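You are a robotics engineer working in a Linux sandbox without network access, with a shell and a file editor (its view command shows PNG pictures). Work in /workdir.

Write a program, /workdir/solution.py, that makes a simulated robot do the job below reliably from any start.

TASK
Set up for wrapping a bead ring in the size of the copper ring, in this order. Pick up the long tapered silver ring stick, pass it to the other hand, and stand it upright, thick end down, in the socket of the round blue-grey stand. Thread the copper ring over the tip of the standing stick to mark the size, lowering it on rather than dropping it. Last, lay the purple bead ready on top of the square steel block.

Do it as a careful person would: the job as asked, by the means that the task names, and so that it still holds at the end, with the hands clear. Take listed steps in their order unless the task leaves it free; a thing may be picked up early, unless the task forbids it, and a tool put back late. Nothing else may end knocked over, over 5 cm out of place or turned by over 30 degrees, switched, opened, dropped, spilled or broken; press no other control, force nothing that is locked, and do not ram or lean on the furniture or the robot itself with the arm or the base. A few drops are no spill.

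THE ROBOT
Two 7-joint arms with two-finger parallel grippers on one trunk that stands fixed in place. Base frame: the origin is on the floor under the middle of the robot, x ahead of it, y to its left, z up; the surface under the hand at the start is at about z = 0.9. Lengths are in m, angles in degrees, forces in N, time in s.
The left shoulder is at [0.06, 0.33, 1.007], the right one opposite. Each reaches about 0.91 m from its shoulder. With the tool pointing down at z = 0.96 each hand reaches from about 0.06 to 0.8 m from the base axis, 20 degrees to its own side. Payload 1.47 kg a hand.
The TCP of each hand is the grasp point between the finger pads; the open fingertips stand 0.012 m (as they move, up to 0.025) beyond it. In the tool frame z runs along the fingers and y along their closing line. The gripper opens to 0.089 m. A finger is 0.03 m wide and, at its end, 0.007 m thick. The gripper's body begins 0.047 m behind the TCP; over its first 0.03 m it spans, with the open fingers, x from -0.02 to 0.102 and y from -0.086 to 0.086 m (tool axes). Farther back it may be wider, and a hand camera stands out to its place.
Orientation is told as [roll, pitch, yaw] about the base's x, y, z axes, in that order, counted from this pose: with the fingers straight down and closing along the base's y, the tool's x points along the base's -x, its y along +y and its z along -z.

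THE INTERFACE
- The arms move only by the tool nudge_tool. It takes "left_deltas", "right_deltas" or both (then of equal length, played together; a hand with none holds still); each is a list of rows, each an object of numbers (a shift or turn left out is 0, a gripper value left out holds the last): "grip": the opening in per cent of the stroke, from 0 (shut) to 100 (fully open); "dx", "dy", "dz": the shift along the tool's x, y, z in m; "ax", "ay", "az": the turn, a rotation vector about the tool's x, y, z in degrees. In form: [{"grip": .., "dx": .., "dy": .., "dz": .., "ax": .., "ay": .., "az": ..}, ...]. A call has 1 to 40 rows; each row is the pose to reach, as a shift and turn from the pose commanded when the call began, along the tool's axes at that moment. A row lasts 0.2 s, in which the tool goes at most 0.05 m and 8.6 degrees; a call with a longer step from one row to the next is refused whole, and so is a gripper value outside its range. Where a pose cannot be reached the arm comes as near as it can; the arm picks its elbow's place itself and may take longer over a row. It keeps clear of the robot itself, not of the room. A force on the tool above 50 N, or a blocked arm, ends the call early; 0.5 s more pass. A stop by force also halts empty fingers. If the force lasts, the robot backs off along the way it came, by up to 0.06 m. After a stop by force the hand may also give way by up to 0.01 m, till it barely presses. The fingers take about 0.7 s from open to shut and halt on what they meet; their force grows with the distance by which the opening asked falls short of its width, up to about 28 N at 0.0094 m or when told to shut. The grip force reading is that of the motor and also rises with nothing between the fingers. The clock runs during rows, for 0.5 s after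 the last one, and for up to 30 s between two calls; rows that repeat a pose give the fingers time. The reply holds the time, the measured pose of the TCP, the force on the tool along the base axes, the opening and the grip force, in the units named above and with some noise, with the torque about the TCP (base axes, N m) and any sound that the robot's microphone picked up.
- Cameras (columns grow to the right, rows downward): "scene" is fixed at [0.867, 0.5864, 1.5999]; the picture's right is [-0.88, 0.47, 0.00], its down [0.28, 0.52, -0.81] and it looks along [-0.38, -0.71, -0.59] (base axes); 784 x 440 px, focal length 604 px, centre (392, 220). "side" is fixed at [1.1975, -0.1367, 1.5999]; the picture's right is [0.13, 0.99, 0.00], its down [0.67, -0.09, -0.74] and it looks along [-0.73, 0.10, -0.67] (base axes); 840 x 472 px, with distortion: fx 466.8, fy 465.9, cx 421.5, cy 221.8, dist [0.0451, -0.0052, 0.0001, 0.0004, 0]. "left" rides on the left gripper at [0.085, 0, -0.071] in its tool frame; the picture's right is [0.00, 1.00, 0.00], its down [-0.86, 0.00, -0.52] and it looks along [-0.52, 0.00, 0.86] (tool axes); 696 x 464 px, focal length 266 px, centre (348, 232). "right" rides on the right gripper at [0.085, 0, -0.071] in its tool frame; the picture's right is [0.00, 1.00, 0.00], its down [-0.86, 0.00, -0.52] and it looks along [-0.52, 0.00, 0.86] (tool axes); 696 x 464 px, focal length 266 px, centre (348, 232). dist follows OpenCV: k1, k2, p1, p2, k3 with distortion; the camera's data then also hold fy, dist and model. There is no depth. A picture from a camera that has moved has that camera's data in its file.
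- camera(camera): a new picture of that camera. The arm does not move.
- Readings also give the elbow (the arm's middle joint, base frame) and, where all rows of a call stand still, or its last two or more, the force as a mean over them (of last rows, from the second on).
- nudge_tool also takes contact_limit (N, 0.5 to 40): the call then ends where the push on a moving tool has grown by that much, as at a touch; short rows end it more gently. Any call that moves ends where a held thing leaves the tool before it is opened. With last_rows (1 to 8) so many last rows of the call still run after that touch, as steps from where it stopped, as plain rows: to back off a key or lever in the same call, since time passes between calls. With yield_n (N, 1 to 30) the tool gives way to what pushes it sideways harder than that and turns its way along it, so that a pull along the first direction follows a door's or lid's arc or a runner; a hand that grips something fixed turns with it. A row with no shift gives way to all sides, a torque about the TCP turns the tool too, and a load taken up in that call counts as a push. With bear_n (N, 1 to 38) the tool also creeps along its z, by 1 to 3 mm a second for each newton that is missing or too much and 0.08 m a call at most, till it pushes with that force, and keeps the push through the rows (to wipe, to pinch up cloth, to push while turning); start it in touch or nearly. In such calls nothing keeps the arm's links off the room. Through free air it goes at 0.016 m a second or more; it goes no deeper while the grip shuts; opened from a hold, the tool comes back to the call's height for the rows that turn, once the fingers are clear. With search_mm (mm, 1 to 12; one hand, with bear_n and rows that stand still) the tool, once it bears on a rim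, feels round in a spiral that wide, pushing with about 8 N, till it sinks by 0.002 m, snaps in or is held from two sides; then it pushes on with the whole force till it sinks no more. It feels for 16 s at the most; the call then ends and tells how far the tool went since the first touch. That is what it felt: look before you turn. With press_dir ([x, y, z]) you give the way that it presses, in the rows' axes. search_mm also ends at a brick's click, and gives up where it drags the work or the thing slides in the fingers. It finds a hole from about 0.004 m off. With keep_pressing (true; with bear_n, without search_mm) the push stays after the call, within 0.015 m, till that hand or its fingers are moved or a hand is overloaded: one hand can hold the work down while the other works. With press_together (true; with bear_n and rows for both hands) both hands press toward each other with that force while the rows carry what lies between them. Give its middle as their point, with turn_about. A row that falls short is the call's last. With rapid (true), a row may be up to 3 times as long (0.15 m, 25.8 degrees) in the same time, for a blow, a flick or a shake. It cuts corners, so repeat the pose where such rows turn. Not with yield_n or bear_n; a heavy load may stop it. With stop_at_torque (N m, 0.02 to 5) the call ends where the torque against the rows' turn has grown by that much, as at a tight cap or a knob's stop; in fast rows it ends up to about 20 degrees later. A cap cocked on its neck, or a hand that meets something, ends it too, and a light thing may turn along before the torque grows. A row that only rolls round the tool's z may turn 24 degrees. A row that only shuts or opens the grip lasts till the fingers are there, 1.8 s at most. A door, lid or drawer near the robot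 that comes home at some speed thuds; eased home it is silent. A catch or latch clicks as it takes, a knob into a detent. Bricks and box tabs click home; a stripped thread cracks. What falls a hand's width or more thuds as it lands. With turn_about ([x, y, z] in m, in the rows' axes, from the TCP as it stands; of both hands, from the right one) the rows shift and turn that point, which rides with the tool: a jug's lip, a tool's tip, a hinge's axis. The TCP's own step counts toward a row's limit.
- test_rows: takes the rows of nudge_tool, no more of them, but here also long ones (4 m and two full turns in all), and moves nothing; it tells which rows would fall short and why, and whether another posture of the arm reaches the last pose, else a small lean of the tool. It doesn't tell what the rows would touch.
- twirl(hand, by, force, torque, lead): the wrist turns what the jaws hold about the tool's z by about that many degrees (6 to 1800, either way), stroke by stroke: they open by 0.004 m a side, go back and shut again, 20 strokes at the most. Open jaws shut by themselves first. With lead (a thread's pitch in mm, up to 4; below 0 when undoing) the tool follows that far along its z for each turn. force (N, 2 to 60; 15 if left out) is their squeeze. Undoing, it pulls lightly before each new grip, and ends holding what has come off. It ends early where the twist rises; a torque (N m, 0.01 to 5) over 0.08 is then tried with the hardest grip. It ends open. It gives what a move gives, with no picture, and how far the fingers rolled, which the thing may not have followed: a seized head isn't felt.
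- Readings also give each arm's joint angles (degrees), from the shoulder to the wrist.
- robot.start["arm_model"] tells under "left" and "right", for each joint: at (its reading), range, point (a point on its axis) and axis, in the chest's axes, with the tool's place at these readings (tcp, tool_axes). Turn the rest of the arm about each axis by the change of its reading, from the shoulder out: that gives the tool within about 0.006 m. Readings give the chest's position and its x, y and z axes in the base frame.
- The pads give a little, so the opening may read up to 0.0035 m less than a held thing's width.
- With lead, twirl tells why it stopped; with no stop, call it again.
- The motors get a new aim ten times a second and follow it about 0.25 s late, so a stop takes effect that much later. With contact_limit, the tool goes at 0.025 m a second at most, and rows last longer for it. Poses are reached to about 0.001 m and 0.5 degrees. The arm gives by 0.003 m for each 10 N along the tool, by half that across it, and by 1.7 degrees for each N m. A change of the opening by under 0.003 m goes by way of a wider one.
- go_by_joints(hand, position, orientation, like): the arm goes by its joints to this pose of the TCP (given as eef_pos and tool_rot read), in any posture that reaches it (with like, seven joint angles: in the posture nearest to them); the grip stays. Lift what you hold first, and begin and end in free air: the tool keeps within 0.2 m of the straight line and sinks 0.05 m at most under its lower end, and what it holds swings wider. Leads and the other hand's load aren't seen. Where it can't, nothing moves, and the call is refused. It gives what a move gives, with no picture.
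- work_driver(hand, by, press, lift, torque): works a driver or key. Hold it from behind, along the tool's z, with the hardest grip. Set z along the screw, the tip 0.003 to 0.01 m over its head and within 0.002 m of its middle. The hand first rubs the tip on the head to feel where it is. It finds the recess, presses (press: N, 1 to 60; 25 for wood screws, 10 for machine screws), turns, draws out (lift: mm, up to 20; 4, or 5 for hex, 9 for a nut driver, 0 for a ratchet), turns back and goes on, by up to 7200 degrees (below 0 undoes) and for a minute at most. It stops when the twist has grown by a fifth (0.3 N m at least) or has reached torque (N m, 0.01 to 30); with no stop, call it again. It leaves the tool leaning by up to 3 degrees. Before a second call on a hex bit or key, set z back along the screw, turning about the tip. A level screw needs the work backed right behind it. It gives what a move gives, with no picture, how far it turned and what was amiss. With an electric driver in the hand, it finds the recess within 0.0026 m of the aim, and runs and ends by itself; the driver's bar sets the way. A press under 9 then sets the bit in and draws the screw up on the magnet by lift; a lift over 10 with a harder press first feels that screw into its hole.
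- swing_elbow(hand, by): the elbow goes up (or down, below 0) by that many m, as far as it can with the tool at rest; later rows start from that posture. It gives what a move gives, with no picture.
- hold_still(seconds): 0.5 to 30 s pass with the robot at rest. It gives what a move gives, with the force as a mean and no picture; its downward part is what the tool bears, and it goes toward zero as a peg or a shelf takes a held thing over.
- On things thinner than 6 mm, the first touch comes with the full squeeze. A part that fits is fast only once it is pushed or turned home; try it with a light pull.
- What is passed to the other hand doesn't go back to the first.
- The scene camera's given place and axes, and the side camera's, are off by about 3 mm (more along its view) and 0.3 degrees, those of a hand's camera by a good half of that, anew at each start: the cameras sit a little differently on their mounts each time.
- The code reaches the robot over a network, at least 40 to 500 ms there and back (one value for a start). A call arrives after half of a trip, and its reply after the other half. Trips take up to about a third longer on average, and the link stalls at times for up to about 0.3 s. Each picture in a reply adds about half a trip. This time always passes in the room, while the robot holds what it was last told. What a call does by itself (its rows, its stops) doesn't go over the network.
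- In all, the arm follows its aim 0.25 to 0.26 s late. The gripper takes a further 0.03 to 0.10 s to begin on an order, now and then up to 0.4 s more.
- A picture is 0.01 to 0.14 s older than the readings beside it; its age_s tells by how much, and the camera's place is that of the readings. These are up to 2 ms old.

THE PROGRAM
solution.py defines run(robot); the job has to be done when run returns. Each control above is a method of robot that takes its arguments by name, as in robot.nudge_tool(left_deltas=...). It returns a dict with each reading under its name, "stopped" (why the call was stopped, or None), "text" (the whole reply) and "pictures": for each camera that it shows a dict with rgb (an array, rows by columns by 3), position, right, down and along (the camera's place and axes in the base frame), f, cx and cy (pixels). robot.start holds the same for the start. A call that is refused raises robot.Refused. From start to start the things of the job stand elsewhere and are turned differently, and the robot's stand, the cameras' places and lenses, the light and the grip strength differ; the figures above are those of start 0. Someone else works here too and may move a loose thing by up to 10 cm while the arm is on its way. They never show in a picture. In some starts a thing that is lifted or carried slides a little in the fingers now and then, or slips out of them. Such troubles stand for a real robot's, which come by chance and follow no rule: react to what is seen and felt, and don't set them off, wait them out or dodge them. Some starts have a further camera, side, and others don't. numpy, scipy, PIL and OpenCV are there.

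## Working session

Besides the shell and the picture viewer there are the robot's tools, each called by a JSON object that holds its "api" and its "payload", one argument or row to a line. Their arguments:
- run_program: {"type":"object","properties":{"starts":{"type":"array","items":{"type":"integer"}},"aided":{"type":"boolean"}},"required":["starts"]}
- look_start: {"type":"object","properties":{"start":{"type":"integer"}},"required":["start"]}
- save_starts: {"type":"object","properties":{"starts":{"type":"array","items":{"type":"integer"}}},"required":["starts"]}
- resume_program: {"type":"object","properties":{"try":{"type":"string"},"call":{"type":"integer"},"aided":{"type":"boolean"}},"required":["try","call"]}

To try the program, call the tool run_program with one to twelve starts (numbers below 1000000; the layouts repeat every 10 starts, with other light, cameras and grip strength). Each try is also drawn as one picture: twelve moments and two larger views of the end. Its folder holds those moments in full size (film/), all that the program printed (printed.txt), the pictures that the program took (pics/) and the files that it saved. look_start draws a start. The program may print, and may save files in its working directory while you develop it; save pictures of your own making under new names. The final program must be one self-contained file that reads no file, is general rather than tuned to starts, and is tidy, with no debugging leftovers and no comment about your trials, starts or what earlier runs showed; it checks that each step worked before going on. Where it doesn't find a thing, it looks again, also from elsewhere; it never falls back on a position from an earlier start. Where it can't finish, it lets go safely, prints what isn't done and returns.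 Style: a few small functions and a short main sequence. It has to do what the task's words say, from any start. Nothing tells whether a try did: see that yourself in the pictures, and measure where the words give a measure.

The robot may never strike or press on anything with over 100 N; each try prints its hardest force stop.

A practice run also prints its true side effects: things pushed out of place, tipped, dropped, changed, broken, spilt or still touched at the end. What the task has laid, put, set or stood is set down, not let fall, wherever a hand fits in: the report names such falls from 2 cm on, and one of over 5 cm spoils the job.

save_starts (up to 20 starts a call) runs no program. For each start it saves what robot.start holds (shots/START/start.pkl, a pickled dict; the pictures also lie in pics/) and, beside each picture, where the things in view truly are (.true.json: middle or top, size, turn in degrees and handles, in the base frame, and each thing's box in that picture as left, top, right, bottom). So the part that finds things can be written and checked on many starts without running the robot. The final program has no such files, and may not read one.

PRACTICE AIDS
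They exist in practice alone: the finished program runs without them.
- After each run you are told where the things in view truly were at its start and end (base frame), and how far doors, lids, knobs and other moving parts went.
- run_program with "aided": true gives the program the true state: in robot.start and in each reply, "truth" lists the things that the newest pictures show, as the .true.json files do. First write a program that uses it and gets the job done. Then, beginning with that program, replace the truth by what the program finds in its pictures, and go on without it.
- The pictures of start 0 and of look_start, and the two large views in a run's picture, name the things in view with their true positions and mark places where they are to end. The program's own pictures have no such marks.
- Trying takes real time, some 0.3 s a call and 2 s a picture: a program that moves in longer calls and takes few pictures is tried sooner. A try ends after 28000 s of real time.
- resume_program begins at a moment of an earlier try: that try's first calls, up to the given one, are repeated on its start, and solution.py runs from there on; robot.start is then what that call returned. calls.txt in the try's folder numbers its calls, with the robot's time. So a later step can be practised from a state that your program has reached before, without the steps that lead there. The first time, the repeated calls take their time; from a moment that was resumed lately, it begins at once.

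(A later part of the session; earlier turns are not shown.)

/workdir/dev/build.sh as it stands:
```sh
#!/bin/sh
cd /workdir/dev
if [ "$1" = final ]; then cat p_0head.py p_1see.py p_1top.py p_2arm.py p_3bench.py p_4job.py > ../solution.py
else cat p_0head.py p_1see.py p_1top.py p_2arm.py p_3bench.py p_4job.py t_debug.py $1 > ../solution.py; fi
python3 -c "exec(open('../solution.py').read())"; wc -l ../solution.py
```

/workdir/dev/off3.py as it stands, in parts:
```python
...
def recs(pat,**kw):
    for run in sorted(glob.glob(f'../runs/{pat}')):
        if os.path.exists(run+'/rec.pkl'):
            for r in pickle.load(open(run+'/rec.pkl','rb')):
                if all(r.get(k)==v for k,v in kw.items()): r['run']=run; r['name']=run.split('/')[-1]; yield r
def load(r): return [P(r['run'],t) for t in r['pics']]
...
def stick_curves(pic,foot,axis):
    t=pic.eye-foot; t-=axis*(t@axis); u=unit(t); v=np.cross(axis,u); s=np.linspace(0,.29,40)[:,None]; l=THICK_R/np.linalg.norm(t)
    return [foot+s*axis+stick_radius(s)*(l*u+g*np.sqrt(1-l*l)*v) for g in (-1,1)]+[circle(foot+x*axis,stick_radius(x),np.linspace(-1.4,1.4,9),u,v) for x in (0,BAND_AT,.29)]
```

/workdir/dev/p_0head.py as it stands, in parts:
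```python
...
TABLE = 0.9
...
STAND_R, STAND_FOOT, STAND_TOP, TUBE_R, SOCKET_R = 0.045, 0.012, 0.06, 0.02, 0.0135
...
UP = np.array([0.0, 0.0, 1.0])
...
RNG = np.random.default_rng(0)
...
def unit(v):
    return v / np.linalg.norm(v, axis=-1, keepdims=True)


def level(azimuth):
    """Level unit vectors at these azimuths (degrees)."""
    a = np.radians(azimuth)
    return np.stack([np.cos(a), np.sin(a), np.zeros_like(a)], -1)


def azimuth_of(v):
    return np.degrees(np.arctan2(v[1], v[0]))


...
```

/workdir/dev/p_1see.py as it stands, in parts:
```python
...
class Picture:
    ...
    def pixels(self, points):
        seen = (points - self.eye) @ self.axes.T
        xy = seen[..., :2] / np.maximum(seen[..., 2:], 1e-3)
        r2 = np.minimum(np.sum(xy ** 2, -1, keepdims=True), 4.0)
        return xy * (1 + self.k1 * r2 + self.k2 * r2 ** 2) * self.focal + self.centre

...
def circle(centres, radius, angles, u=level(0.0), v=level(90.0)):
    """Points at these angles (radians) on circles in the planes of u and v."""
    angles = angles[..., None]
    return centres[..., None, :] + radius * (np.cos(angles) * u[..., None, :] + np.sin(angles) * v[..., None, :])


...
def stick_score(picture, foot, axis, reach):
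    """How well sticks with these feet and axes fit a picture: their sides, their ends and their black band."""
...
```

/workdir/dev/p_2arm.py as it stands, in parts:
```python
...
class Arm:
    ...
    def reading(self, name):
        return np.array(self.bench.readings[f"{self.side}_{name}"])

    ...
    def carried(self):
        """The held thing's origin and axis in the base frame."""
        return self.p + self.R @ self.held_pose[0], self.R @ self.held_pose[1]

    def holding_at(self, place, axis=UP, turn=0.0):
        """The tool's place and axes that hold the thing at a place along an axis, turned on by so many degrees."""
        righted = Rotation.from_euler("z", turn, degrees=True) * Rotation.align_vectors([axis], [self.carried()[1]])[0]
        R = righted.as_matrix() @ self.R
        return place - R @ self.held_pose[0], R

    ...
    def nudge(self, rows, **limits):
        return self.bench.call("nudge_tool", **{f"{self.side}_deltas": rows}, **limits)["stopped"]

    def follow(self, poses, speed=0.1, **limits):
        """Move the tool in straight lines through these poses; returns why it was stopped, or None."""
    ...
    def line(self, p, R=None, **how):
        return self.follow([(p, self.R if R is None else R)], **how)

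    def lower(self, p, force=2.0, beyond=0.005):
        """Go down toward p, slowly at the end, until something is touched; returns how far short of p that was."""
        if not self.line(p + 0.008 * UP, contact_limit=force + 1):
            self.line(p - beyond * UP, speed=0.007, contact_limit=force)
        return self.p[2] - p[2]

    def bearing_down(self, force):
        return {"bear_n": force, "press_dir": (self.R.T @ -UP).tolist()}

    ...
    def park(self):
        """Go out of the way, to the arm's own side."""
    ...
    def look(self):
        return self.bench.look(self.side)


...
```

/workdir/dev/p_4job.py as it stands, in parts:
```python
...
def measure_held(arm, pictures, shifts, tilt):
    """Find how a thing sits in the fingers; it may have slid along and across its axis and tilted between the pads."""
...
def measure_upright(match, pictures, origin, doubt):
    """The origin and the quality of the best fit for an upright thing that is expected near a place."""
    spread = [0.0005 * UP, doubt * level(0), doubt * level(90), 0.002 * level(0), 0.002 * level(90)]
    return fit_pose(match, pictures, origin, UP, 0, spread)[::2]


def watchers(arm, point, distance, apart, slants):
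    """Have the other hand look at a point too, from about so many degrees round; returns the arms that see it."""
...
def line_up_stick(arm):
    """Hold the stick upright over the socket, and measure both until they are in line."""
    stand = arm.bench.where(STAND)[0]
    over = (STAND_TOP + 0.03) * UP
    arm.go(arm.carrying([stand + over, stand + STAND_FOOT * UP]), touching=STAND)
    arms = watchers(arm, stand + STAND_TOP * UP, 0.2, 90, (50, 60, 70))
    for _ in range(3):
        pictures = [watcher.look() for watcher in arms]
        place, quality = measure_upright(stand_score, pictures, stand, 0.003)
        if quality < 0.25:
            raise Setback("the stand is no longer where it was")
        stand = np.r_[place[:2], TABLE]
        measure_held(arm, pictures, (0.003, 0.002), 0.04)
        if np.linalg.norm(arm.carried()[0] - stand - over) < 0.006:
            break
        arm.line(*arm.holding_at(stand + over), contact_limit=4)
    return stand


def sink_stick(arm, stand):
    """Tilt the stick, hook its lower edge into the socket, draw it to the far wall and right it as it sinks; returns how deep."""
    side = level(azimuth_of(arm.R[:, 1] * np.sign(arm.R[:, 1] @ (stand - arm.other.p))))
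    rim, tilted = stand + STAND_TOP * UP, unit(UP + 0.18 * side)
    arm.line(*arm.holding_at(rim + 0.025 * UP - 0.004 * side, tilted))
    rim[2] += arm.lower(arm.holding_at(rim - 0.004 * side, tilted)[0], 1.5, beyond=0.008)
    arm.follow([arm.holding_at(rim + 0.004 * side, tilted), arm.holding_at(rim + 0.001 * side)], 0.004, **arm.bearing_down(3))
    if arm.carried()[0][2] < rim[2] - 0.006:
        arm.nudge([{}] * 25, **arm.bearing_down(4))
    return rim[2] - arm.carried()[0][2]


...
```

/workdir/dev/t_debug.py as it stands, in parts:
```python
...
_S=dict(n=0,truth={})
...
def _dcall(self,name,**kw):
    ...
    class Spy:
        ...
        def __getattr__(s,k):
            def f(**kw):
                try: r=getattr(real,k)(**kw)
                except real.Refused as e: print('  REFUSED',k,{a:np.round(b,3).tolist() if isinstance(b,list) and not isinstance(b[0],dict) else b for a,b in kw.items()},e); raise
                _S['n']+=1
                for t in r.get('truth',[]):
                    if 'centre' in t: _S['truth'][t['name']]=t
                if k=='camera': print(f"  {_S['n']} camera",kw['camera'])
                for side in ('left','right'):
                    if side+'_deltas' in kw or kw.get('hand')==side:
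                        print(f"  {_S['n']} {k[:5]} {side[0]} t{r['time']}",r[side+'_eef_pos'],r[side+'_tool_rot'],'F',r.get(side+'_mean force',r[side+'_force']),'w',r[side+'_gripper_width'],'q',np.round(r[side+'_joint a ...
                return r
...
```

```bash
cd /workdir; dev/lg 017_start30 46 76 | cut -c1-250; echo; dev/lg 017_start39 50 95 | cut -c1-250; grep -h REFUSED runs/017_start3[03]/log.txt | cut -c1-300
```

```text
FIT line_up_stick.upright stand_score q 0.35 origin [0.3502 0.0802 0.8997] d [-0.8 -0.8 -0.3] axis [-0. 0.001 1. ] was [0. 0. 1.] mid ([0.35, 0.08, 0.93], -90.0, 0)
FIT line_up_stick.held stick_score q 0.65 origin [0.3503 0.0807 0.9896] d [-0.6 -0.2 -0.7] axis [ 0.01 -0.006 1. ] was [0.001 0.001 1. ] mid [0.3518 0.0798 1.1346] ([0.352, 0.081, 1.134], -83.0, 1)
FIT line_up_stick.held stick_score q 0.49 origin [0.3504 0.0793 0.9765] d [ -0.6 -1.6 -13.8] axis [0.006 0.02 1. ] was [0.001 0.001 1. ] mid [0.3513 0.0822 1.1214] ([0.352, 0.081, 1.134], -83.0, 1)
FIT line_up_stick.held stick_score q 0.49 origin [0.3504 0.0793 0.9749] d [ -0.6 -1.6 -15.4] axis [0.006 0.024 1. ] was [0.001 0.001 1. ] mid [0.3512 0.0828 1.1198] ([0.352, 0.081, 1.134], -83.0, 1)
 57 nudge l t141.9 [0.3599, 0.0894, 1.0711] [-19.0, -59.3, -59.0] F [-0.04, -0.09, -2.14] w 0.0247
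 58 nudge l t143.6 [0.3601, 0.0887, 1.0534] [-18.9, -59.3, -59.0] F [-0.02, 0.26, -2.47] w 0.0247
 59 nudge l t145.8 [0.3604, 0.0882, 1.0464] [-18.9, -59.3, -59.1] F [-0.2, -0.3, -1.7] w 0.0247 stopped in row 7 (left hand): TOUCH
 60 nudge l t152.6 [0.3506, 0.0864, 1.0258] [0.1, -60.6, -75.4] F [-0.18, -0.36, -2.25] w 0.0247
 61 nudge l t158.3 [0.3506, 0.0863, 1.0096] [0.0, -60.6, -75.5] F [-2.36, -0.36, -0.18] w 0.0247
 62 nudge l t160.7 [0.3487, 0.0866, 1.0765] [0.1, -60.6, -75.5] F [0.14, 0.27, -2.27] w 0.0247
FIT line_up_stick.upright stand_score q 0.37 origin [0.3501 0.0808 0.8999] d [-0.1 0.6 -0.1] axis [0. 0.001 1. ] was [0. 0. 1.] mid ([0.35, 0.08, 0.93], -91.0, 0)
FIT line_up_stick.held stick_score q 0.73 origin [0.3485 0.0804 0.9895] d [-1.9 -0.2 -0.2] axis [0.025 0.004 1. ] was [-0.001 -0.004 1. ] mid [0.3521 0.081 1.1344] ([0.352, 0.082, 1.134], -83.0, 2)
FIT line_up_stick.held stick_score q 0.40 origin [0.3536 0.0691 0.9935] d [ 3.3 -11.4 3.7] axis [-0.022 0.118 0.993] was [-0.001 -0.004 1. ] mid [0.3503 0.0861 1.1374] ([0.352, 0.082, 1.134], -83.0, 2)
FIT line_up_stick.held stick_score q 0.55 origin [0.348 0.0799 0.976 ] d [ -2.4 -0.6 -13.7] axis [0.024 0.012 1. ] was [-0.001 -0.004 1. ] mid [0.3515 0.0817 1.1209] ([0.352, 0.082, 1.134], -83.0, 2)
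 67 nudge l t182.4 [0.3591, 0.0891, 1.0721] [-16.6, -59.9, -60.8] F [-0.07, 0.07, -2.2] w 0.0247
 68 nudge l t184.2 [0.3596, 0.0887, 1.0544] [-16.6, -59.9, -60.8] F [0.05, 0.16, -2.65] w 0.0247
 69 nudge l t186.3 [0.3602, 0.0893, 1.047] [-16.7, -59.9, -60.8] F [-0.1, -0.7, -2.1] w 0.0247 stopped in row 7 (left hand): TOUCH
 70 nudge l t193.0 [0.3509, 0.0856, 1.0262] [3.8, -60.4, -78.7] F [0.03, -0.02, -2.59] w 0.0247
 71 nudge l t198.6 [0.3507, 0.0859, 1.0001] [3.9, -60.5, -78.8] F [-0.29, -0.2, -0.54] w 0.0247
 72 nudge l t201.1 [0.3507, 0.0859, 1.0001] [3.9, -60.4, -78.8] F [-0.08, 0.11, -0.06] w 0.0604
 73 nudge l t205.0 [0.3349, 0.1454, 1.0319] [3.9, -60.4, -78.8] F [-0.29, 0.39, -0.08] w 0.0604
FIT stick_stands.upright stick_score q 1.78 origin [0.3519 0.0808 0.9128] d [ 1.8 -0. 0.8] axis [-0. 0.001 1. ] was [0. 0. 1.] mid [0.3519 0.0809 1.0578] ([0.352, 0.081, 1.057], -83.0, 0)

 50 nudge r t113.0 [0.5382, 0.0474, 1.1463] [1.5, -71.5, 58.4] F [-0.31, 0.19, 0.04] w 0.0595
FIT line_up_stick.upright stand_score q 0.37 origin [ 0.4003 -0.0699 0.9 ] d [ 0.3 -0.9 -0. ] axis [-0. 0. 1.] was [0. 0. 1.] mid ([0.4, -0.07, 0.93], -90.0, 0)
FIT line_up_stick.held stick_score q 1.08 origin [ 0.3989 -0.0678 0.9899] d [-1.2 1.7 0.2] axis [ 0.016 -0.022 1. ] was [-0. 0. 1.] mid [ 0.4012 -0.0709 1.1349] ([0.401, -0.07, 1.134], -69.0, 1)
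 61 nudge l t139.7 [0.4085, -0.0606, 1.0715] [-20.2, -59.9, -42.3] F [0.04, -0.19, -2.49] w 0.0246
 62 nudge l t141.4 [0.4086, -0.06, 1.0558] [-20.1, -59.9, -42.3] F [0.16, 0.49, -2.31] w 0.0246
 63 nudge l t143.6 [0.4082, -0.0609, 1.0474] [-20.2, -59.9, -42.3] F [-0.7, 0.0, 0.1] w 0.0246 stopped in row 8 (left hand): TOUCH
 64 nudge l t150.6 [0.4006, -0.0655, 1.0283] [-0.6, -61.2, -59.3] F [-0.42, 0.11, -1.49] w 0.0239
 65 nudge l t156.2 [0.4001, -0.065, 1.0227] [-1.3, -61.2, -58.9] F [0.24, 0.89, 1.14] w 0.0239
 66 nudge l t158.4 [0.3985, -0.0674, 1.0771] [-0.1, -61.2, -59.6] F [-0.19, -0.1, -2.19] w 0.0239
FIT line_up_stick.upright stand_score q 0.39 origin [ 0.3994 -0.0699 0.9 ] d [-0.9 -0. 0. ] axis [-0. -0. 1.] was [0. 0. 1.] mid ([0.4, -0.07, 0.93], -90.0, 0)
FIT line_up_stick.held stick_score q 1.12 origin [ 0.3986 -0.0705 0.9891] d [-1.4 -0.3 -0.8] axis [0.021 0.011 1. ] was [0. 0.001 1. ] mid [ 0.4017 -0.0689 1.1341] ([0.401, -0.069, 1.134], -98.0, 1)
 73 nudge l t173.1 [0.4121, -0.0659, 1.0726] [-17.3, -59.4, -74.7] F [-0.3, 0.0, -2.65] w 0.0239
 74 nudge l t174.8 [0.4096, -0.0665, 1.0565] [-17.3, -59.4, -74.8] F [-0.27, 0.62, -2.7] w 0.0239
 75 nudge l t176.9 [0.4101, -0.0671, 1.0482] [-17.4, -59.4, -74.7] F [0.3, 0.4, 0.3] w 0.0239 stopped in row 7 (left hand): TOUCH
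 76 nudge l t183.9 [0.4019, -0.0658, 1.0266] [2.3, -61.0, -91.6] F [0.8, 1.15, -0.78] w 0.0239
 77 nudge l t189.5 [0.402, -0.0659, 1.0215] [3.0, -61.1, -92.5] F [1.71, 1.0, 0.42] w 0.0239
 78 nudge l t191.7 [0.3995, -0.068, 1.0794] [2.7, -61.0, -92.1] F [0.21, 0.12, -2.05] w 0.0239
FIT line_up_stick.upright stand_score q 0.37 origin [ 0.4009 -0.0693 0.9001] d [1.5 0.6 0.1] axis [0. 0. 1.] was [0. 0. 1.] mid ([0.402, -0.07, 0.93], -90.0, 0)
FIT line_up_stick.held stick_score q 1.10 origin [ 0.3991 -0.0697 0.9896] d [-0.3 0.2 -0.5] axis [ 0.007 -0.002 1. ] was [0.004 0. 1. ] mid [ 0.4002 -0.0699 1.1346] ([0.4, -0.07, 1.135], -128.0, 0)
 85 nudge l t204.8 [0.4127, -0.0726, 1.0715] [-16.3, -59.6, -105.5] F [0.04, -0.04, -2.04] w 0.0239
 86 nudge l t206.5 [0.4115, -0.0721, 1.0569] [-16.3, -59.6, -105.5] F [0.08, 0.26, -2.36] w 0.0239
 87 nudge l t208.9 [0.413, -0.0715, 1.0484] [-16.4, -59.5, -105.4] F [0.0, -0.8, -3.1] w 0.0239 stopped in row 9 (left hand): TOUCH
 88 nudge l t215.7 [0.4045, -0.068, 1.025] [2.8, -61.0, -122.3] F [0.33, 0.11, -2.29] w 0.0239
 89 nudge l t221.4 [0.4044, -0.0678, 1.0015] [3.0, -61.1, -122.5] F [-0.16, 0.4, -0.56] w 0.0239
 90 nudge l t223.0 [0.4043, -0.0678, 1.0004] [3.0, -61.1, -122.5] F [-0.2, -0.22, 0.03] w 0.0597
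 91 nudge l t226.8 [0.4345, -0.014, 1.0345] [3.0, -61.1, -122.5] F [0.0, 0.2, -0.26] w 0.0597
FIT stick_stands.upright stick_score q 2.01 origin [ 0.4025 -0.0713 0.9125] d [ 1.6 -2. 0.5] axis [-0. 0.002 1. ] was [0. 0. 1.] mid [ 0.4025 -0.0711 1.0575] ([0.403, -0.07, 1.057], -128.0, 0)
  REFUSED go_by_joints {'hand': 'left', 'position': [0.478, 0.091, 1.132], 'orientation': [19.537, -68.934, -69.462], 'like': [74.215, -32.458, -58.594, 134.5, -110.356, -15.111, -112.675]} it found no way there; nothing moved
  REFUSED go_by_joints {'hand': 'right', 'position': [0.175, 0.049, 0.989], 'orientation': [0.493, 70.086, -164.855], 'like': [44.198, -27.09, 56.49, 149.459, -61.162, 56.894, 124.931]} it found no way there; nothing moved
  REFUSED go_by_joints {'hand': 'right', 'position': [0.175, 0.049, 0.989], 'orientation': [0.493, 70.086, -164.855], 'like': [44.198, -27.09, 56.49, 149.459, -61.162, 56.894, 124.931]} it found no way there; nothing moved
  REFUSED go_by_joints {'hand': 'right', 'position': [0.191, 0.051, 0.988], 'orientation': [0.197, 70.212, -165.14], 'like': [42.599, -26.542, 55.017, 149.819, -64.147, 55.096, 125.673]} it found no way there; nothing moved
  REFUSED go_by_joints {'hand': 'right', 'position': [0.175, 0.049, 0.989], 'orientation': [0.493, 70.086, -164.855], 'like': [44.198, -27.09, 56.49, 149.459, -61.162, 56.894, 124.931]} it found no way there; nothing moved
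  REFUSED go_by_joints {'hand': 'left', 'position': [0.71, -0.017, 1.1], 'orientation': [55.36, -16.983, -144.55], 'like': [22.286, 26.277, -2.964, 80.256, 61.0, 45.064, 30.059]} it found no way there; nothing moved
  REFUSED go_by_joints {'hand': 'right', 'position': [0.482, 0.183, 1.343], 'orientation': [57.714, 46.649, -53.845], 'like': [50.57, 2.471, -1.293, 87.988, 27.497, 23.886, -68.281]} it found no way there; nothing moved
```

```bash
cd /workdir/dev; cat mont.py; cat > v7.py <<'E'
exec(open('off3.py').read())
ims=[]
for r in recs('017_start30',who='line_up_stick.held'):
    if r['out'][2]>.6:
        for p in load(r):
            im=p.raw.copy()
            for c in stick_curves(p,r['out'][0],r['out'][1]):
                for x,y in p.pixels(c): cv2.circle(im,(int(x),int(y)),1,(255,0,255),-1)
            ims.append(im); print(stick_score(p,r['out'][0][None],r['out'][1][None],1.0))
cv2.imwrite('a.png',np.vstack([np.hstack(ims[:2]),np.hstack(ims[2:4])])[...,::-1])
E
python3 v7.py
```

```text
import pickle,sys,numpy as np,cv2
def mont(ims,cols,path,scale=1):
    h=max(i.shape[0] for i in ims); w=max(i.shape[1] for i in ims)
    rows=(len(ims)+cols-1)//cols
    M=np.zeros((rows*h,cols*w,3),np.uint8)
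    for k,i in enumerate(ims):
        r,c=divmod(k,cols); M[r*h:r*h+i.shape[0],c*w:c*w+i.shape[1]]=i
    if scale!=1: M=cv2.resize(M,None,fx=scale,fy=scale,interpolation=cv2.INTER_AREA if scale<1 else cv2.INTER_CUBIC)
    cv2.imwrite(path,M[...,::-1])
[0.1211]
[1.1792]
[0.2669]
[1.2294]
```

View /workdir/dev/a.png

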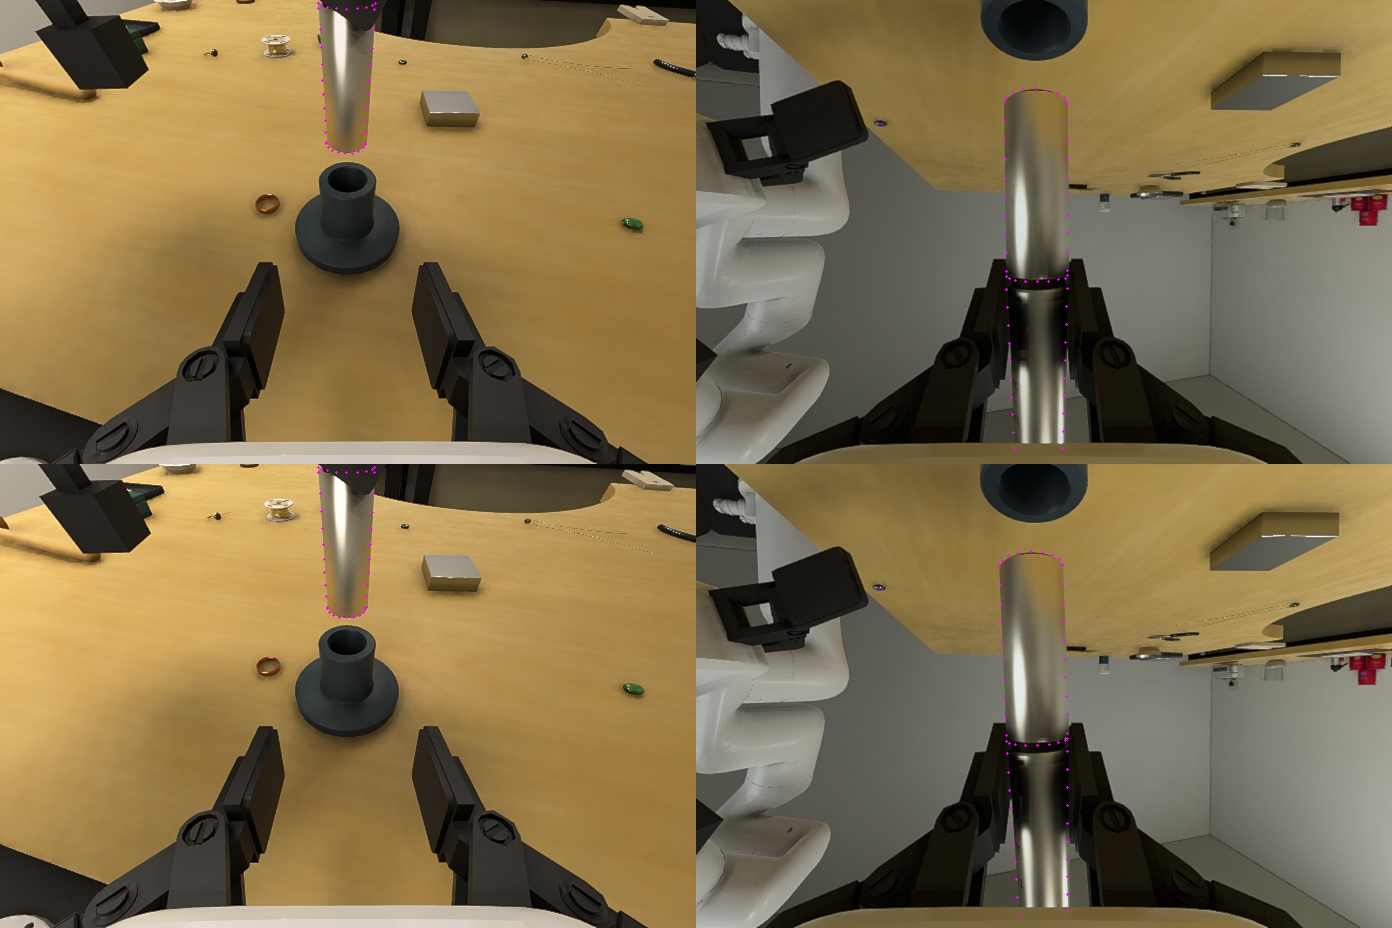

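```bash
cd /workdir/dev; python3 - <<'E'
def sub(f,a,b):
    s=open(f).read(); assert s.count(a)==1,(f,a,s.count(a)); open(f,'w').write(s.replace(a,b))
sub('p_4job.py','watchers(arm, stand + STAND_TOP * UP, 0.2, 90, (50, 60, 70))','watchers(arm, stand + over, 0.2, 90, (55, 65, 75))')
E
cat > x_tilt.py <<'E'

class Done(BaseException): pass
def insert_stick(arm):
    bench = arm.bench
    arm.other.park()
    stand=line_up_stick(arm)
    res=[]
    for k in range(17):
        was=arm.held_pose[1]; s0=stand
        if k:
            pictures = [arm.other.look(), arm.look()]
            place, quality = measure_upright(stand_score, pictures, stand, 0.003)
            stand = np.r_[place[:2], TABLE]
            measure_held(arm, pictures, (0.002, 0.002), 0.04)
            res[-1]+=' slip %s stand %s'%(np.degrees(arm.R.T@arm.R@np.cross(was,arm.held_pose[1])).round(1),((stand-s0)*1e3).round(1)[:2])
        if k==16: break
        mode=k%4; ea=RNG.uniform(0,360)
        side = level(azimuth_of(arm.R[:, 1] * np.sign(arm.R[:, 1] @ (stand - arm.other.p))))
        rim, tilted = stand + STAND_TOP * UP+0.0015*level(ea), unit(UP + 0.18 * side)
        arm.line(*arm.holding_at(rim + 0.025 * UP - 0.004 * side, tilted))
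        rim[2] += arm.lower(arm.holding_at(rim - 0.004 * side, tilted)[0], 1.5, beyond=0.008)
        arm.follow([arm.holding_at(rim + 0.004 * side, tilted), arm.holding_at(rim + 0.001 * side)], 0.004, **arm.bearing_down(3))
        z2=rim[2]-arm.carried()[0][2]; foot=arm.carried()[0]
        angles=np.linspace(0,720,18)
        if mode==0: arm.nudge([{}] * 25, **arm.bearing_down(10))
        if mode==1: arm.follow([arm.holding_at(foot+0.0015*level(a)) for a in angles]+[arm.holding_at(foot)],0.004, **arm.bearing_down(6))
        if mode==2: arm.follow([arm.holding_at(foot,unit(UP+0.035*level(a))) for a in angles]+[arm.holding_at(foot)],0.004, **arm.bearing_down(6))
        if mode==3: arm.nudge([{}] * 25, **arm.bearing_down(4))
        z3=rim[2]-arm.carried()[0][2]
        res.append('mode %d err %d z2 %.1f z3 %.1f F %s w %.4f'%(mode,(ea-azimuth_of(side))%360,z2*1e3,z3*1e3,arm.reading('force'),arm.width))
        arm.line(arm.holding_at(stand+(STAND_TOP+0.03)*UP)[0],speed=0.05)
        open('res.txt','w').write('\n'.join(sorted(res))+'\n')
    open('res.txt','w').write('\n'.join(sorted(res))+'\n')
    raise Done()
_run2=run
def run(robot):
    try: _run2(robot)
    except Done: print(_S.get('sb'))
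E
./build.sh x_tilt.py
```

```text
1122 ../solution.py
```

{"api": "run_program", "payload": {
  "starts": [39,30],
  "aided": true
}}

```text
start 39: the program ran to its end; ended at 590 s after 184 calls; force stops 0; side effects: ring stick is still touched; picture: runs/018_start39/film.png
truly, at the start (base frame, m): ring stick middle [0.787, -0.236, 0.91], turned 90.0 degrees; ring stick stand socket top [0.4, -0.07, 0.912], turned -90.0 degrees; copper ring middle [0.41, 0.218, 0.903], turned -128.0 degrees; amethyst bead middle [0.442, -0.434, 0.903], turned -145.0 degrees; steel bench block top [0.504, -0.067, 0.919], turned -2.0 degrees; ring stick stand middle [0.4, -0.07, 0.93], turned -90.0 degrees; steel bench block middle [0.504, -0.067, 0.909], turned 6.0 degrees; jade bead middle [0.47, -0.32, 0.903], turned -90.0 degrees
truly, at the end (base frame, m): ring stick middle [0.414, -0.062, 1.135], turned -82.0 degrees; ring stick stand socket top [0.418, -0.063, 0.912], turned -90.0 degrees; copper ring middle [0.41, 0.218, 0.903], turned -128.0 degrees; amethyst bead middle [0.442, -0.434, 0.903], turned -145.0 degrees; steel bench block top [0.504, -0.067, 0.919], turned -2.0 degrees; ring stick stand middle [0.418, -0.063, 0.93], turned -90.0 degrees; steel bench block middle [0.504, -0.067, 0.909], turned 6.0 degrees; jade bead middle [0.47, -0.32, 0.903], turned -90.0 degrees; stone bead middle [0.807, -0.072, 0.903], turned -94.0 degrees
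truly, parts that move: green ring box lid turns from 0 (shut) to 95 (open) degrees: -0 at the start, -0 to -0 on the way, -0 at the end; wire nippers handle turns from 20 (shut) to 0 (open) degrees: 20 at the start, 20 to 20 on the way, 20 at the end; chain-nose pliers handle turns from 34 (shut) to 0 (open) degrees: 34 at the start, 34 to 34 on the way, 34 at the end
None

start 30: the program ran to its end; ended at 602 s after 185 calls; force stops 0; side effects: ring stick is still touched; picture: runs/018_start30/film.png
truly, at the start (base frame, m): ring stick middle [0.737, -0.086, 0.91], turned 90.0 degrees; ring stick stand socket top [0.35, 0.08, 0.912], turned -90.0 degrees; copper ring middle [0.362, 0.162, 0.903], turned -112.0 degrees; amethyst bead middle [0.206, -0.213, 0.903], turned -151.0 degrees; steel bench block top [0.586, -0.002, 0.919], turned 5.0 degrees; ring stick stand middle [0.35, 0.08, 0.93], turned -90.0 degrees; jade bead middle [0.42, -0.17, 0.903], turned -90.0 degrees; steel bench block middle [0.586, -0.002, 0.909], turned 13.0 degrees
truly, at the end (base frame, m): ring stick middle [0.368, 0.075, 1.134], turned -98.0 degrees; ring stick stand socket top [0.372, 0.075, 0.912], turned -90.0 degrees; copper ring middle [0.362, 0.162, 0.903], turned -112.0 degrees; amethyst bead middle [0.206, -0.213, 0.903], turned -151.0 degrees; steel bench block top [0.586, -0.002, 0.919], turned 5.0 degrees; ring stick stand middle [0.372, 0.075, 0.93], turned -90.0 degrees; steel bench block middle [0.586, -0.002, 0.909], turned 13.0 degrees; jade bead middle [0.42, -0.17, 0.903], turned -90.0 degrees; stone bead middle [0.757, 0.078, 0.903], turned -94.0 degrees
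truly, parts that move: green ring box lid turns from 0 (shut) to 95 (open) degrees: -0 at the start, -0 to -0 on the way, -0 at the end; wire nippers handle turns from 20 (shut) to 0 (open) degrees: 20 at the start, 20 to 20 on the way, 20 at the end; chain-nose pliers handle turns from 34 (shut) to 0 (open) degrees: 34 at the start, 34 to 34 on the way, 34 at the end
None
```

```bash
cd /workdir; for s in 39 30; do echo $s; cat runs/018_start$s/res.txt; done
```

```text
39
mode 0 err 177 z2 27.5 z3 48.9 F [-1.2  0.6  7.9] w 0.0241 slip [-0.  -0.2  0.1] stand [0.3 0.3]
mode 0 err 221 z2 24.9 z3 48.1 F [-2.5  1.7  7.3] w 0.0241 slip [ 0.2 -0.1 -0.3] stand [ 0.2 -0.1]
mode 0 err 255 z2 22.6 z3 48.0 F [-2.6  2.3  8.2] w 0.0241 slip [ 0.4  0.  -0.7] stand [ 0.8 -0.3]
mode 0 err 268 z2 27.0 z3 48.1 F [-1.1  2.   7.2] w 0.0241 slip [ 0.1  1.1 -0. ] stand [3.  0.7]
mode 1 err 151 z2 21.0 z3 48.2 F [ 0.6 -1.5  2.7] w 0.0241 slip [-0.  -0.4  0. ] stand [0.5 0.5]
mode 1 err 237 z2 25.1 z3 48.8 F [-1.9  0.5  2.6] w 0.0241 slip [ 0.1  0.1 -0.2] stand [ 0.2 -0.4]
mode 1 err 53 z2 21.9 z3 47.8 F [ 0.7 -0.6  3.2] w 0.0241 slip [ 0.  -1.1 -0.1] stand [1.5 1.4]
mode 1 err 8 z2 25.1 z3 47.7 F [-0.7  1.2  4.7] w 0.0241 slip [-0.1 -0.3  0.2] stand [3.5 1.1]
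mode 2 err 110 z2 23.9 z3 48.6 F [ 0.6 -0.6  2.9] w 0.0241 slip [-0.2 -1.5  0.2] stand [0.7 1. ]
mode 2 err 32 z2 21.0 z3 47.5 F [ 0.1 -1.7  2.8] w 0.0241 slip [ 0.  -1.4 -0.1] stand [1.3 0.7]
mode 2 err 346 z2 24.7 z3 48.6 F [-1.7  1.8  3.6] w 0.0241 slip [-0.1 -1.1  0.1] stand [2.3 0.3]
mode 2 err 51 z2 22.5 z3 48.4 F [-1.6 -0.2  3.1] w 0.0241 slip [-0.1 -1.1  0.1] stand [1.1 1.2]
mode 3 err 14 z2 23.2 z3 46.9 F [-3.  -1.1  2.2] w 0.0241 slip [ 0.3 -0.8 -0.4] stand [1.2 0.3]
mode 3 err 220 z2 25.0 z3 48.4 F [ 0.5 -0.2  0.8] w 0.0241 slip [ 0.1  0.5 -0.2] stand [ 0.2 -0. ]
mode 3 err 231 z2 22.3 z3 48.7 F [-0.6 -0.8  1.4] w 0.0241 slip [ 0.2  0.9 -0.3] stand [0.3 0.1]
mode 3 err 358 z2 21.6 z3 47.6 F [-0.8 -1.   3. ] w 0.0241 slip [ 0.  -1.4 -0.1] stand [1.6 1. ]
30
mode 0 err 190 z2 16.9 z3 48.4 F [-1.  -0.1  6.2] w 0.0240 slip [-0.   1.1  0.1] stand [ 0.3 -0.2]
mode 0 err 42 z2 19.0 z3 48.4 F [-0.8  0.3  8. ] w 0.0240 slip [ 0.2 -0.2 -0.3] stand [2. 0.]
mode 0 err 68 z2 17.4 z3 48.1 F [-1.2 -1.5  7. ] w 0.0240 slip [-0.  -0.6  0. ] stand [1.7 0.6]
mode 0 err 7 z2 21.3 z3 47.6 F [-2.   1.1  7.9] w 0.0240 slip [-0.   0.4  0. ] stand [2.3 0.2]
mode 1 err 1 z2 21.9 z3 47.2 F [-0.3 -0.3  3.6] w 0.0240 slip [-0.2 -0.6  0.4] stand [2. 0.]
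mode 1 err 2 z2 18.9 z3 46.2 F [-0.8  0.9  3.5] w 0.0240 slip [ 0.3 -0.4 -0.6] stand [ 0.7 -0.5]
mode 1 err 276 z2 14.9 z3 48.6 F [-1.3 -0.2  4.3] w 0.0240 slip [-0.   0.5  0. ] stand [ 1.1 -0.9]
mode 1 err 7 z2 18.3 z3 47.6 F [-1.3  0.5  3. ] w 0.0240 slip [-0.1  0.   0.2] stand [ 2.3 -0.1]
mode 2 err 217 z2 19.9 z3 48.4 F [-1.1  0.   3.4] w 0.0240 slip [ 0.1  0.  -0.2] stand [ 0.5 -1.3]
mode 2 err 220 z2 17.0 z3 48.4 F [-1.3 -0.8  3.2] w 0.0240 slip [-0.1  0.1  0.1] stand [ 1.  -1.4]
mode 2 err 269 z2 19.0 z3 48.7 F [-0.8 -0.1  5. ] w 0.0240 slip [ 0.   0.1 -0.1] stand [ 0.8 -2. ]
mode 2 err 29 z2 19.6 z3 47.7 F [-0.6  1.1  2.8] w 0.0240 slip [ 0.  -0.2 -0.1] stand [ 2.3 -0.1]
mode 3 err 118 z2 17.7 z3 48.2 F [-1.  -1.   4.8] w 0.0240 slip [ 0.2 -0.7 -0.3] stand [0.2 0.1]
mode 3 err 193 z2 20.0 z3 48.6 F [-0.5  0.7  3.4] w 0.0240 slip [-0.   0.2  0. ] stand [0.7 0.1]
mode 3 err 2 z2 18.9 z3 47.5 F [-0.5  0.1  3.6] w 0.0240 slip [ 0.   0.3 -0.1] stand [2.9 0.1]
mode 3 err 82 z2 18.3 z3 48.3 F [-2.3 -1.2  3.5] w 0.0240 slip [ 0.1 -1.  -0.2] stand [1.  0.1]
```

```bash
cd /workdir/dev; cat > sub.py <<'E'
def sub(f,a,b):
    s=open(f).read(); assert s.count(a)==1,(f,a,s.count(a)); open(f,'w').write(s.replace(a,b))
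E
python3 - <<'E'
from sub import sub
sub('p_4job.py','''    if arm.carried()[0][2] < rim[2] - 0.006:
        arm.nudge([{}] * 25, **arm.bearing_down(4))
''','''    foot = arm.carried()[0]
    if foot[2] < rim[2] - 0.006:
        wiggle = [unit(UP + 0.03 * level(azimuth)) for azimuth in range(0, 720, 45)] + [UP]
        arm.follow([arm.holding_at(foot, axis) for axis in wiggle], 0.004, **arm.bearing_down(8))
''')
sub('t_debug.py',"(r['stopped'] or '')[:110]","(r['stopped'] or '')[:200]")
E
./build.sh
```

```text
1086 ../solution.py
```

{"api": "run_program", "payload": {
  "starts": [100,101,102,103,104,105,106,107,108,109]
}}

```text
start 100: the program ran to its end; ended at 296 s after 119 calls; force stops 0; side effects: none; picture: runs/019_start100/film.png
truly, at the start (base frame, m): ring stick middle [0.737, -0.086, 0.91], turned 90.0 degrees; ring stick stand socket top [0.35, 0.08, 0.912], turned -90.0 degrees; copper ring middle [0.362, 0.162, 0.903], turned -112.0 degrees; amethyst bead middle [0.206, -0.213, 0.903], turned -151.0 degrees; steel bench block top [0.586, -0.002, 0.919], turned 5.0 degrees; ring stick stand middle [0.35, 0.08, 0.93], turned -90.0 degrees; jade bead middle [0.42, -0.17, 0.903], turned -90.0 degrees; steel bench block middle [0.586, -0.002, 0.909], turned 13.0 degrees
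truly, at the end (base frame, m): ring stick middle [0.348, 0.083, 1.057], turned 7.0 degrees; ring stick stand socket top [0.348, 0.083, 0.912], turned -90.0 degrees; copper ring middle [0.348, 0.082, 1.068], turned -97.0 degrees; amethyst bead middle [0.586, -0.001, 0.922], turned -104.0 degrees; steel bench block top [0.586, -0.002, 0.919], turned 5.0 degrees
truly, parts that move: green ring box lid turns from 0 (shut) to 95 (open) degrees: -0 at the start, -0 to -0 on the way, -0 at the end; wire nippers handle turns from 20 (shut) to 0 (open) degrees: 20 at the start, 20 to 20 on the way, 20 at the end; chain-nose pliers handle turns from 34 (shut) to 0 (open) degrees: 34 at the start, 34 to 34 on the way, 34 at the end
ok

start 101: the program ran to its end; ended at 297 s after 130 calls; force stops 0; side effects: none; picture: runs/019_start101/film.png
truly, at the start (base frame, m): ring stick middle [0.787, -0.236, 0.91], turned 90.0 degrees; ring stick stand socket top [0.4, -0.07, 0.912], turned -90.0 degrees; copper ring middle [0.454, 0.058, 0.903], turned 124.0 degrees; amethyst bead middle [0.417, -0.375, 0.903], turned -11.0 degrees; steel bench block top [0.711, -0.11, 0.919], turned -77.0 degrees; ring stick stand middle [0.4, -0.07, 0.93], turned -90.0 degrees; jade bead middle [0.47, -0.32, 0.903], turned -90.0 degrees
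truly, at the end (base frame, m): ring stick middle [0.403, -0.07, 1.057], turned -83.0 degrees; ring stick stand socket top [0.403, -0.07, 0.912], turned -90.0 degrees; copper ring middle [0.403, -0.07, 1.068], turned -116.0 degrees; amethyst bead middle [0.713, -0.112, 0.922], turned -144.0 degrees; steel bench block top [0.711, -0.11, 0.919], turned -77.0 degrees
truly, parts that move: green ring box lid turns from 0 (shut) to 95 (open) degrees: -0 at the start, -0 to -0 on the way, -0 at the end; wire nippers handle turns from 20 (shut) to 0 (open) degrees: 20 at the start, 20 to 20 on the way, 20 at the end; chain-nose pliers handle turns from 34 (shut) to 0 (open) degrees: 34 at the start, 34 to 34 on the way, 34 at the end
ok

start 102: the program ran to its end; ended at 301 s after 142 calls; force stops 0; side effects: none; picture: runs/019_start102/film.png
truly, at the start (base frame, m): ring stick middle [0.737, -0.086, 0.91], turned 90.0 degrees; ring stick stand socket top [0.35, 0.08, 0.912], turned -90.0 degrees; copper ring middle [0.289, 0.252, 0.903], turned 166.0 degrees; amethyst bead middle [0.272, -0.245, 0.903], turned 155.0 degrees; steel bench block top [0.534, -0.078, 0.919], turned -40.0 degrees; jade bead middle [0.42, -0.17, 0.903], turned -90.0 degrees; ring stick stand middle [0.35, 0.08, 0.93], turned -90.0 degrees; steel bench block middle [0.534, -0.078, 0.909], turned -32.0 degrees
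truly, at the end (base frame, m): ring stick middle [0.351, 0.08, 1.057], turned -83.0 degrees; ring stick stand socket top [0.351, 0.08, 0.912], turned -90.0 degrees; copper ring middle [0.352, 0.08, 1.067], turned -105.0 degrees; amethyst bead middle [0.533, -0.078, 0.922], turned 154.0 degrees; steel bench block top [0.534, -0.078, 0.919], turned -40.0 degrees
truly, parts that move: green ring box lid turns from 0 (shut) to 95 (open) degrees: -0 at the start, -0 to -0 on the way, -0 at the end; wire nippers handle turns from 20 (shut) to 0 (open) degrees: 20 at the start, 20 to 20 on the way, 20 at the end; chain-nose pliers handle turns from 34 (shut) to 0 (open) degrees: 34 at the start, 34 to 34 on the way, 34 at the end
ok

start 103: the program ran to its end; ended at 314 s after 125 calls; force stops 0; side effects: none; picture: runs/019_start103/film.png
truly, at the start (base frame, m): ring stick middle [0.787, 0.264, 0.91], turned 90.0 degrees; ring stick stand socket top [0.4, 0.43, 0.912], turned -90.0 degrees; copper ring middle [0.477, 0.375, 0.903], turned 62.0 degrees; amethyst bead middle [0.439, 0.223, 0.903], turned 49.0 degrees; steel bench block top [0.612, 0.072, 0.919], turned -132.0 degrees; ring stick stand middle [0.4, 0.43, 0.93], turned -90.0 degrees; jade bead middle [0.47, 0.18, 0.903], turned -90.0 degrees; steel bench block middle [0.612, 0.072, 0.909], turned -124.0 degrees
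truly, at the end (base frame, m): ring stick middle [0.4, 0.429, 1.057], turned -143.0 degrees; ring stick stand socket top [0.4, 0.429, 0.912], turned -90.0 degrees; copper ring middle [0.4, 0.429, 1.067], turned -178.0 degrees; amethyst bead middle [0.609, 0.075, 0.922], turned 49.0 degrees; steel bench block top [0.612, 0.072, 0.919], turned -132.0 degrees; ring stick stand middle [0.4, 0.429, 0.93], turned -90.0 degrees
truly, parts that move: chain-nose pliers handle turns from 34 (shut) to 0 (open) degrees: 34 at the start, 34 to 34 on the way, 34 at the end; wire nippers handle turns from 20 (shut) to 0 (open) degrees: 20 at the start, 20 to 20 on the way, 20 at the end
ok

start 104: the program ran to its end; ended at 335 s after 155 calls; force stops 0; side effects: none; picture: runs/019_start104/film.png
truly, at the start (base frame, m): ring stick middle [0.787, -0.136, 0.91], turned 90.0 degrees; ring stick stand socket top [0.4, 0.03, 0.912], turned -90.0 degrees; copper ring middle [0.29, 0.192, 0.903], turned 49.0 degrees; amethyst bead middle [0.486, 0.036, 0.903], turned -116.0 degrees; steel bench block top [0.52, -0.04, 0.919], turned 98.0 degrees; ring stick stand middle [0.4, 0.03, 0.93], turned -90.0 degrees; jade bead middle [0.47, -0.22, 0.903], turned -90.0 degrees; steel bench block middle [0.52, -0.04, 0.909], turned 106.0 degrees
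truly, at the end (base frame, m): ring stick middle [0.401, 0.032, 1.057], turned -53.0 degrees; ring stick stand socket top [0.401, 0.032, 0.912], turned -90.0 degrees; copper ring middle [0.401, 0.032, 1.066], turned -135.0 degrees; amethyst bead middle [0.521, -0.038, 0.922], turned -97.0 degrees; steel bench block top [0.52, -0.04, 0.919], turned 98.0 degrees
truly, parts that move: green ring box lid turns from 0 (shut) to 95 (open) degrees: -0 at the start, -0 to -0 on the way, -0 at the end; wire nippers handle turns from 20 (shut) to 0 (open) degrees: 20 at the start, 20 to 20 on the way, 20 at the end; chain-nose pliers handle turns from 34 (shut) to 0 (open) degrees: 34 at the start, 34 to 34 on the way, 34 at the end
['110:the fingers missed the purple bead']

start 105: the program ran to its end; ended at 374 s after 145 calls; force stops 0; side effects: none; picture: runs/019_start105/film.png
truly, at the start (base frame, m): ring stick middle [0.737, -0.086, 0.91], turned 90.0 degrees; ring stick stand socket top [0.35, 0.08, 0.912], turned -90.0 degrees; copper ring middle [0.305, 0.24, 0.903], turned -123.0 degrees; amethyst bead middle [0.202, -0.151, 0.903], turned -113.0 degrees; steel bench block top [0.619, 0.124, 0.919], turned 119.0 degrees; ring stick stand middle [0.35, 0.08, 0.93], turned -90.0 degrees; jade bead middle [0.42, -0.17, 0.903], turned -90.0 degrees; steel bench block middle [0.619, 0.124, 0.909], turned 127.0 degrees
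truly, at the end (base frame, m): ring stick middle [0.349, 0.081, 1.057], turned 9.0 degrees; ring stick stand socket top [0.349, 0.082, 0.912], turned -89.0 degrees; copper ring middle [0.349, 0.081, 1.067], turned -30.0 degrees; amethyst bead middle [0.619, 0.124, 0.922], turned -67.0 degrees; steel bench block top [0.619, 0.124, 0.919], turned 119.0 degrees
truly, parts that move: green ring box lid turns from 0 (shut) to 95 (open) degrees: -0 at the start, -0 to -0 on the way, -0 at the end; wire nippers handle turns from 20 (shut) to 0 (open) degrees: 20 at the start, 20 to 20 on the way, 20 at the end; chain-nose pliers handle turns from 34 (shut) to 0 (open) degrees: 34 at the start, 34 to 34 on the way, 34 at the end
['139:the left arm has no room or reach']

start 106: the program ran to its end; ended at 322 s after 123 calls; force stops 0; side effects: none; picture: runs/019_start106/film.png
truly, at the start (base frame, m): ring stick middle [0.737, -0.086, 0.91], turned 90.0 degrees; ring stick stand socket top [0.35, 0.08, 0.912], turned -90.0 degrees; copper ring middle [0.4, 0.234, 0.903], turned -14.0 degrees; amethyst bead middle [0.263, 0.05, 0.903], turned 36.0 degrees; steel bench block top [0.496, -0.239, 0.919], turned -51.0 degrees; jade bead middle [0.42, -0.17, 0.903], turned -90.0 degrees; steel bench block middle [0.496, -0.239, 0.909], turned -43.0 degrees; ring stick stand middle [0.35, 0.08, 0.93], turned -90.0 degrees
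truly, at the end (base frame, m): ring stick middle [0.349, 0.082, 1.057], turned 7.0 degrees; ring stick stand socket top [0.349, 0.082, 0.912], turned -90.0 degrees; copper ring middle [0.349, 0.082, 1.068], turned 100.0 degrees; amethyst bead middle [0.496, -0.239, 0.922], turned -23.0 degrees; steel bench block top [0.496, -0.239, 0.919], turned -51.0 degrees
truly, parts that move: green ring box lid turns from 0 (shut) to 95 (open) degrees: -0 at the start, -0 to -0 on the way, -0 at the end; wire nippers handle turns from 20 (shut) to 0 (open) degrees: 20 at the start, 20 to 20 on the way, 20 at the end; chain-nose pliers handle turns from 34 (shut) to 0 (open) degrees: 34 at the start, 34 to 34 on the way, 34 at the end
ok

start 107: the program ran to its end; ended at 294 s after 127 calls; force stops 0; side effects: none; picture: runs/019_start107/film.png
truly, at the start (base frame, m): ring stick middle [0.787, -0.236, 0.91], turned 90.0 degrees; ring stick stand socket top [0.4, -0.07, 0.912], turned -90.0 degrees; copper ring middle [0.259, -0.099, 0.903], turned 153.0 degrees; amethyst bead middle [0.369, -0.165, 0.903], turned 146.0 degrees; steel bench block top [0.581, -0.174, 0.919], turned -163.0 degrees; ring stick stand middle [0.4, -0.07, 0.93], turned -90.0 degrees; jade bead middle [0.47, -0.32, 0.903], turned -90.0 degrees; steel bench block middle [0.581, -0.174, 0.909], turned -155.0 degrees
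truly, at the end (base frame, m): ring stick middle [0.401, -0.07, 1.057], turned -82.0 degrees; ring stick stand socket top [0.401, -0.07, 0.912], turned -90.0 degrees; copper ring middle [0.401, -0.07, 1.067], turned -43.0 degrees; amethyst bead middle [0.581, -0.175, 0.922], turned 142.0 degrees; steel bench block top [0.581, -0.174, 0.919], turned -163.0 degrees
truly, parts that move: green ring box lid turns from 0 (shut) to 95 (open) degrees: -0 at the start, -0 to -0 on the way, -0 at the end; wire nippers handle turns from 20 (shut) to 0 (open) degrees: 20 at the start, 20 to 20 on the way, 20 at the end; chain-nose pliers handle turns from 34 (shut) to 0 (open) degrees: 34 at the start, 34 to 34 on the way, 34 at the end
ok

start 108: the program ran to its end; ended at 313 s after 141 calls; force stops 0; side effects: none; picture: runs/019_start108/film.png
truly, at the start (base frame, m): ring stick middle [0.737, -0.086, 0.91], turned 90.0 degrees; ring stick stand socket top [0.35, 0.08, 0.912], turned -90.0 degrees; copper ring middle [0.378, 0.192, 0.903], turned 155.0 degrees; amethyst bead middle [0.212, -0.161, 0.903], turned 116.0 degrees; steel bench block top [0.493, -0.223, 0.919], turned -33.0 degrees; ring stick stand middle [0.35, 0.08, 0.93], turned -90.0 degrees; jade bead middle [0.42, -0.17, 0.903], turned -90.0 degrees; steel bench block middle [0.493, -0.223, 0.909], turned -25.0 degrees
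truly, at the end (base frame, m): ring stick middle [0.351, 0.081, 1.057], turned -82.0 degrees; ring stick stand socket top [0.351, 0.081, 0.912], turned -90.0 degrees; copper ring middle [0.351, 0.081, 1.068], turned -115.0 degrees; amethyst bead middle [0.491, -0.219, 0.922], turned 54.0 degrees; steel bench block top [0.493, -0.223, 0.919], turned -33.0 degrees
truly, parts that move: green ring box lid turns from 0 (shut) to 95 (open) degrees: -0 at the start, -0 to -0 on the way, -0 at the end; wire nippers handle turns from 20 (shut) to 0 (open) degrees: 20 at the start, 20 to 20 on the way, 20 at the end; chain-nose pliers handle turns from 34 (shut) to 0 (open) degrees: 34 at the start, 34 to 34 on the way, 34 at the end
ok

start 109: the program ran to its end; ended at 304 s after 130 calls; force stops 0; side effects: none; picture: runs/019_start109/film.png
truly, at the start (base frame, m): ring stick middle [0.787, -0.236, 0.91], turned 90.0 degrees; ring stick stand socket top [0.4, -0.07, 0.912], turned -90.0 degrees; copper ring middle [0.41, 0.218, 0.903], turned -128.0 degrees; amethyst bead middle [0.442, -0.434, 0.903], turned -145.0 degrees; steel bench block top [0.504, -0.067, 0.919], turned -2.0 degrees; ring stick stand middle [0.4, -0.07, 0.93], turned -90.0 degrees; jade bead middle [0.47, -0.32, 0.903], turned -90.0 degrees; steel bench block middle [0.504, -0.067, 0.909], turned 6.0 degrees
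truly, at the end (base frame, m): ring stick middle [0.4, -0.069, 1.057], turned -67.0 degrees; ring stick stand socket top [0.4, -0.069, 0.912], turned -90.0 degrees; copper ring middle [0.4, -0.069, 1.069], turned -83.0 degrees; amethyst bead middle [0.502, -0.069, 0.922], turned 112.0 degrees; steel bench block top [0.504, -0.067, 0.919], turned -2.0 degrees
truly, parts that move: green ring box lid turns from 0 (shut) to 95 (open) degrees: -0 at the start, -0 to -0 on the way, -0 at the end; wire nippers handle turns from 20 (shut) to 0 (open) degrees: 20 at the start, 20 to 20 on the way, 20 at the end; chain-nose pliers handle turns from 34 (shut) to 0 (open) degrees: 34 at the start, 34 to 34 on the way, 34 at the end
ok
```

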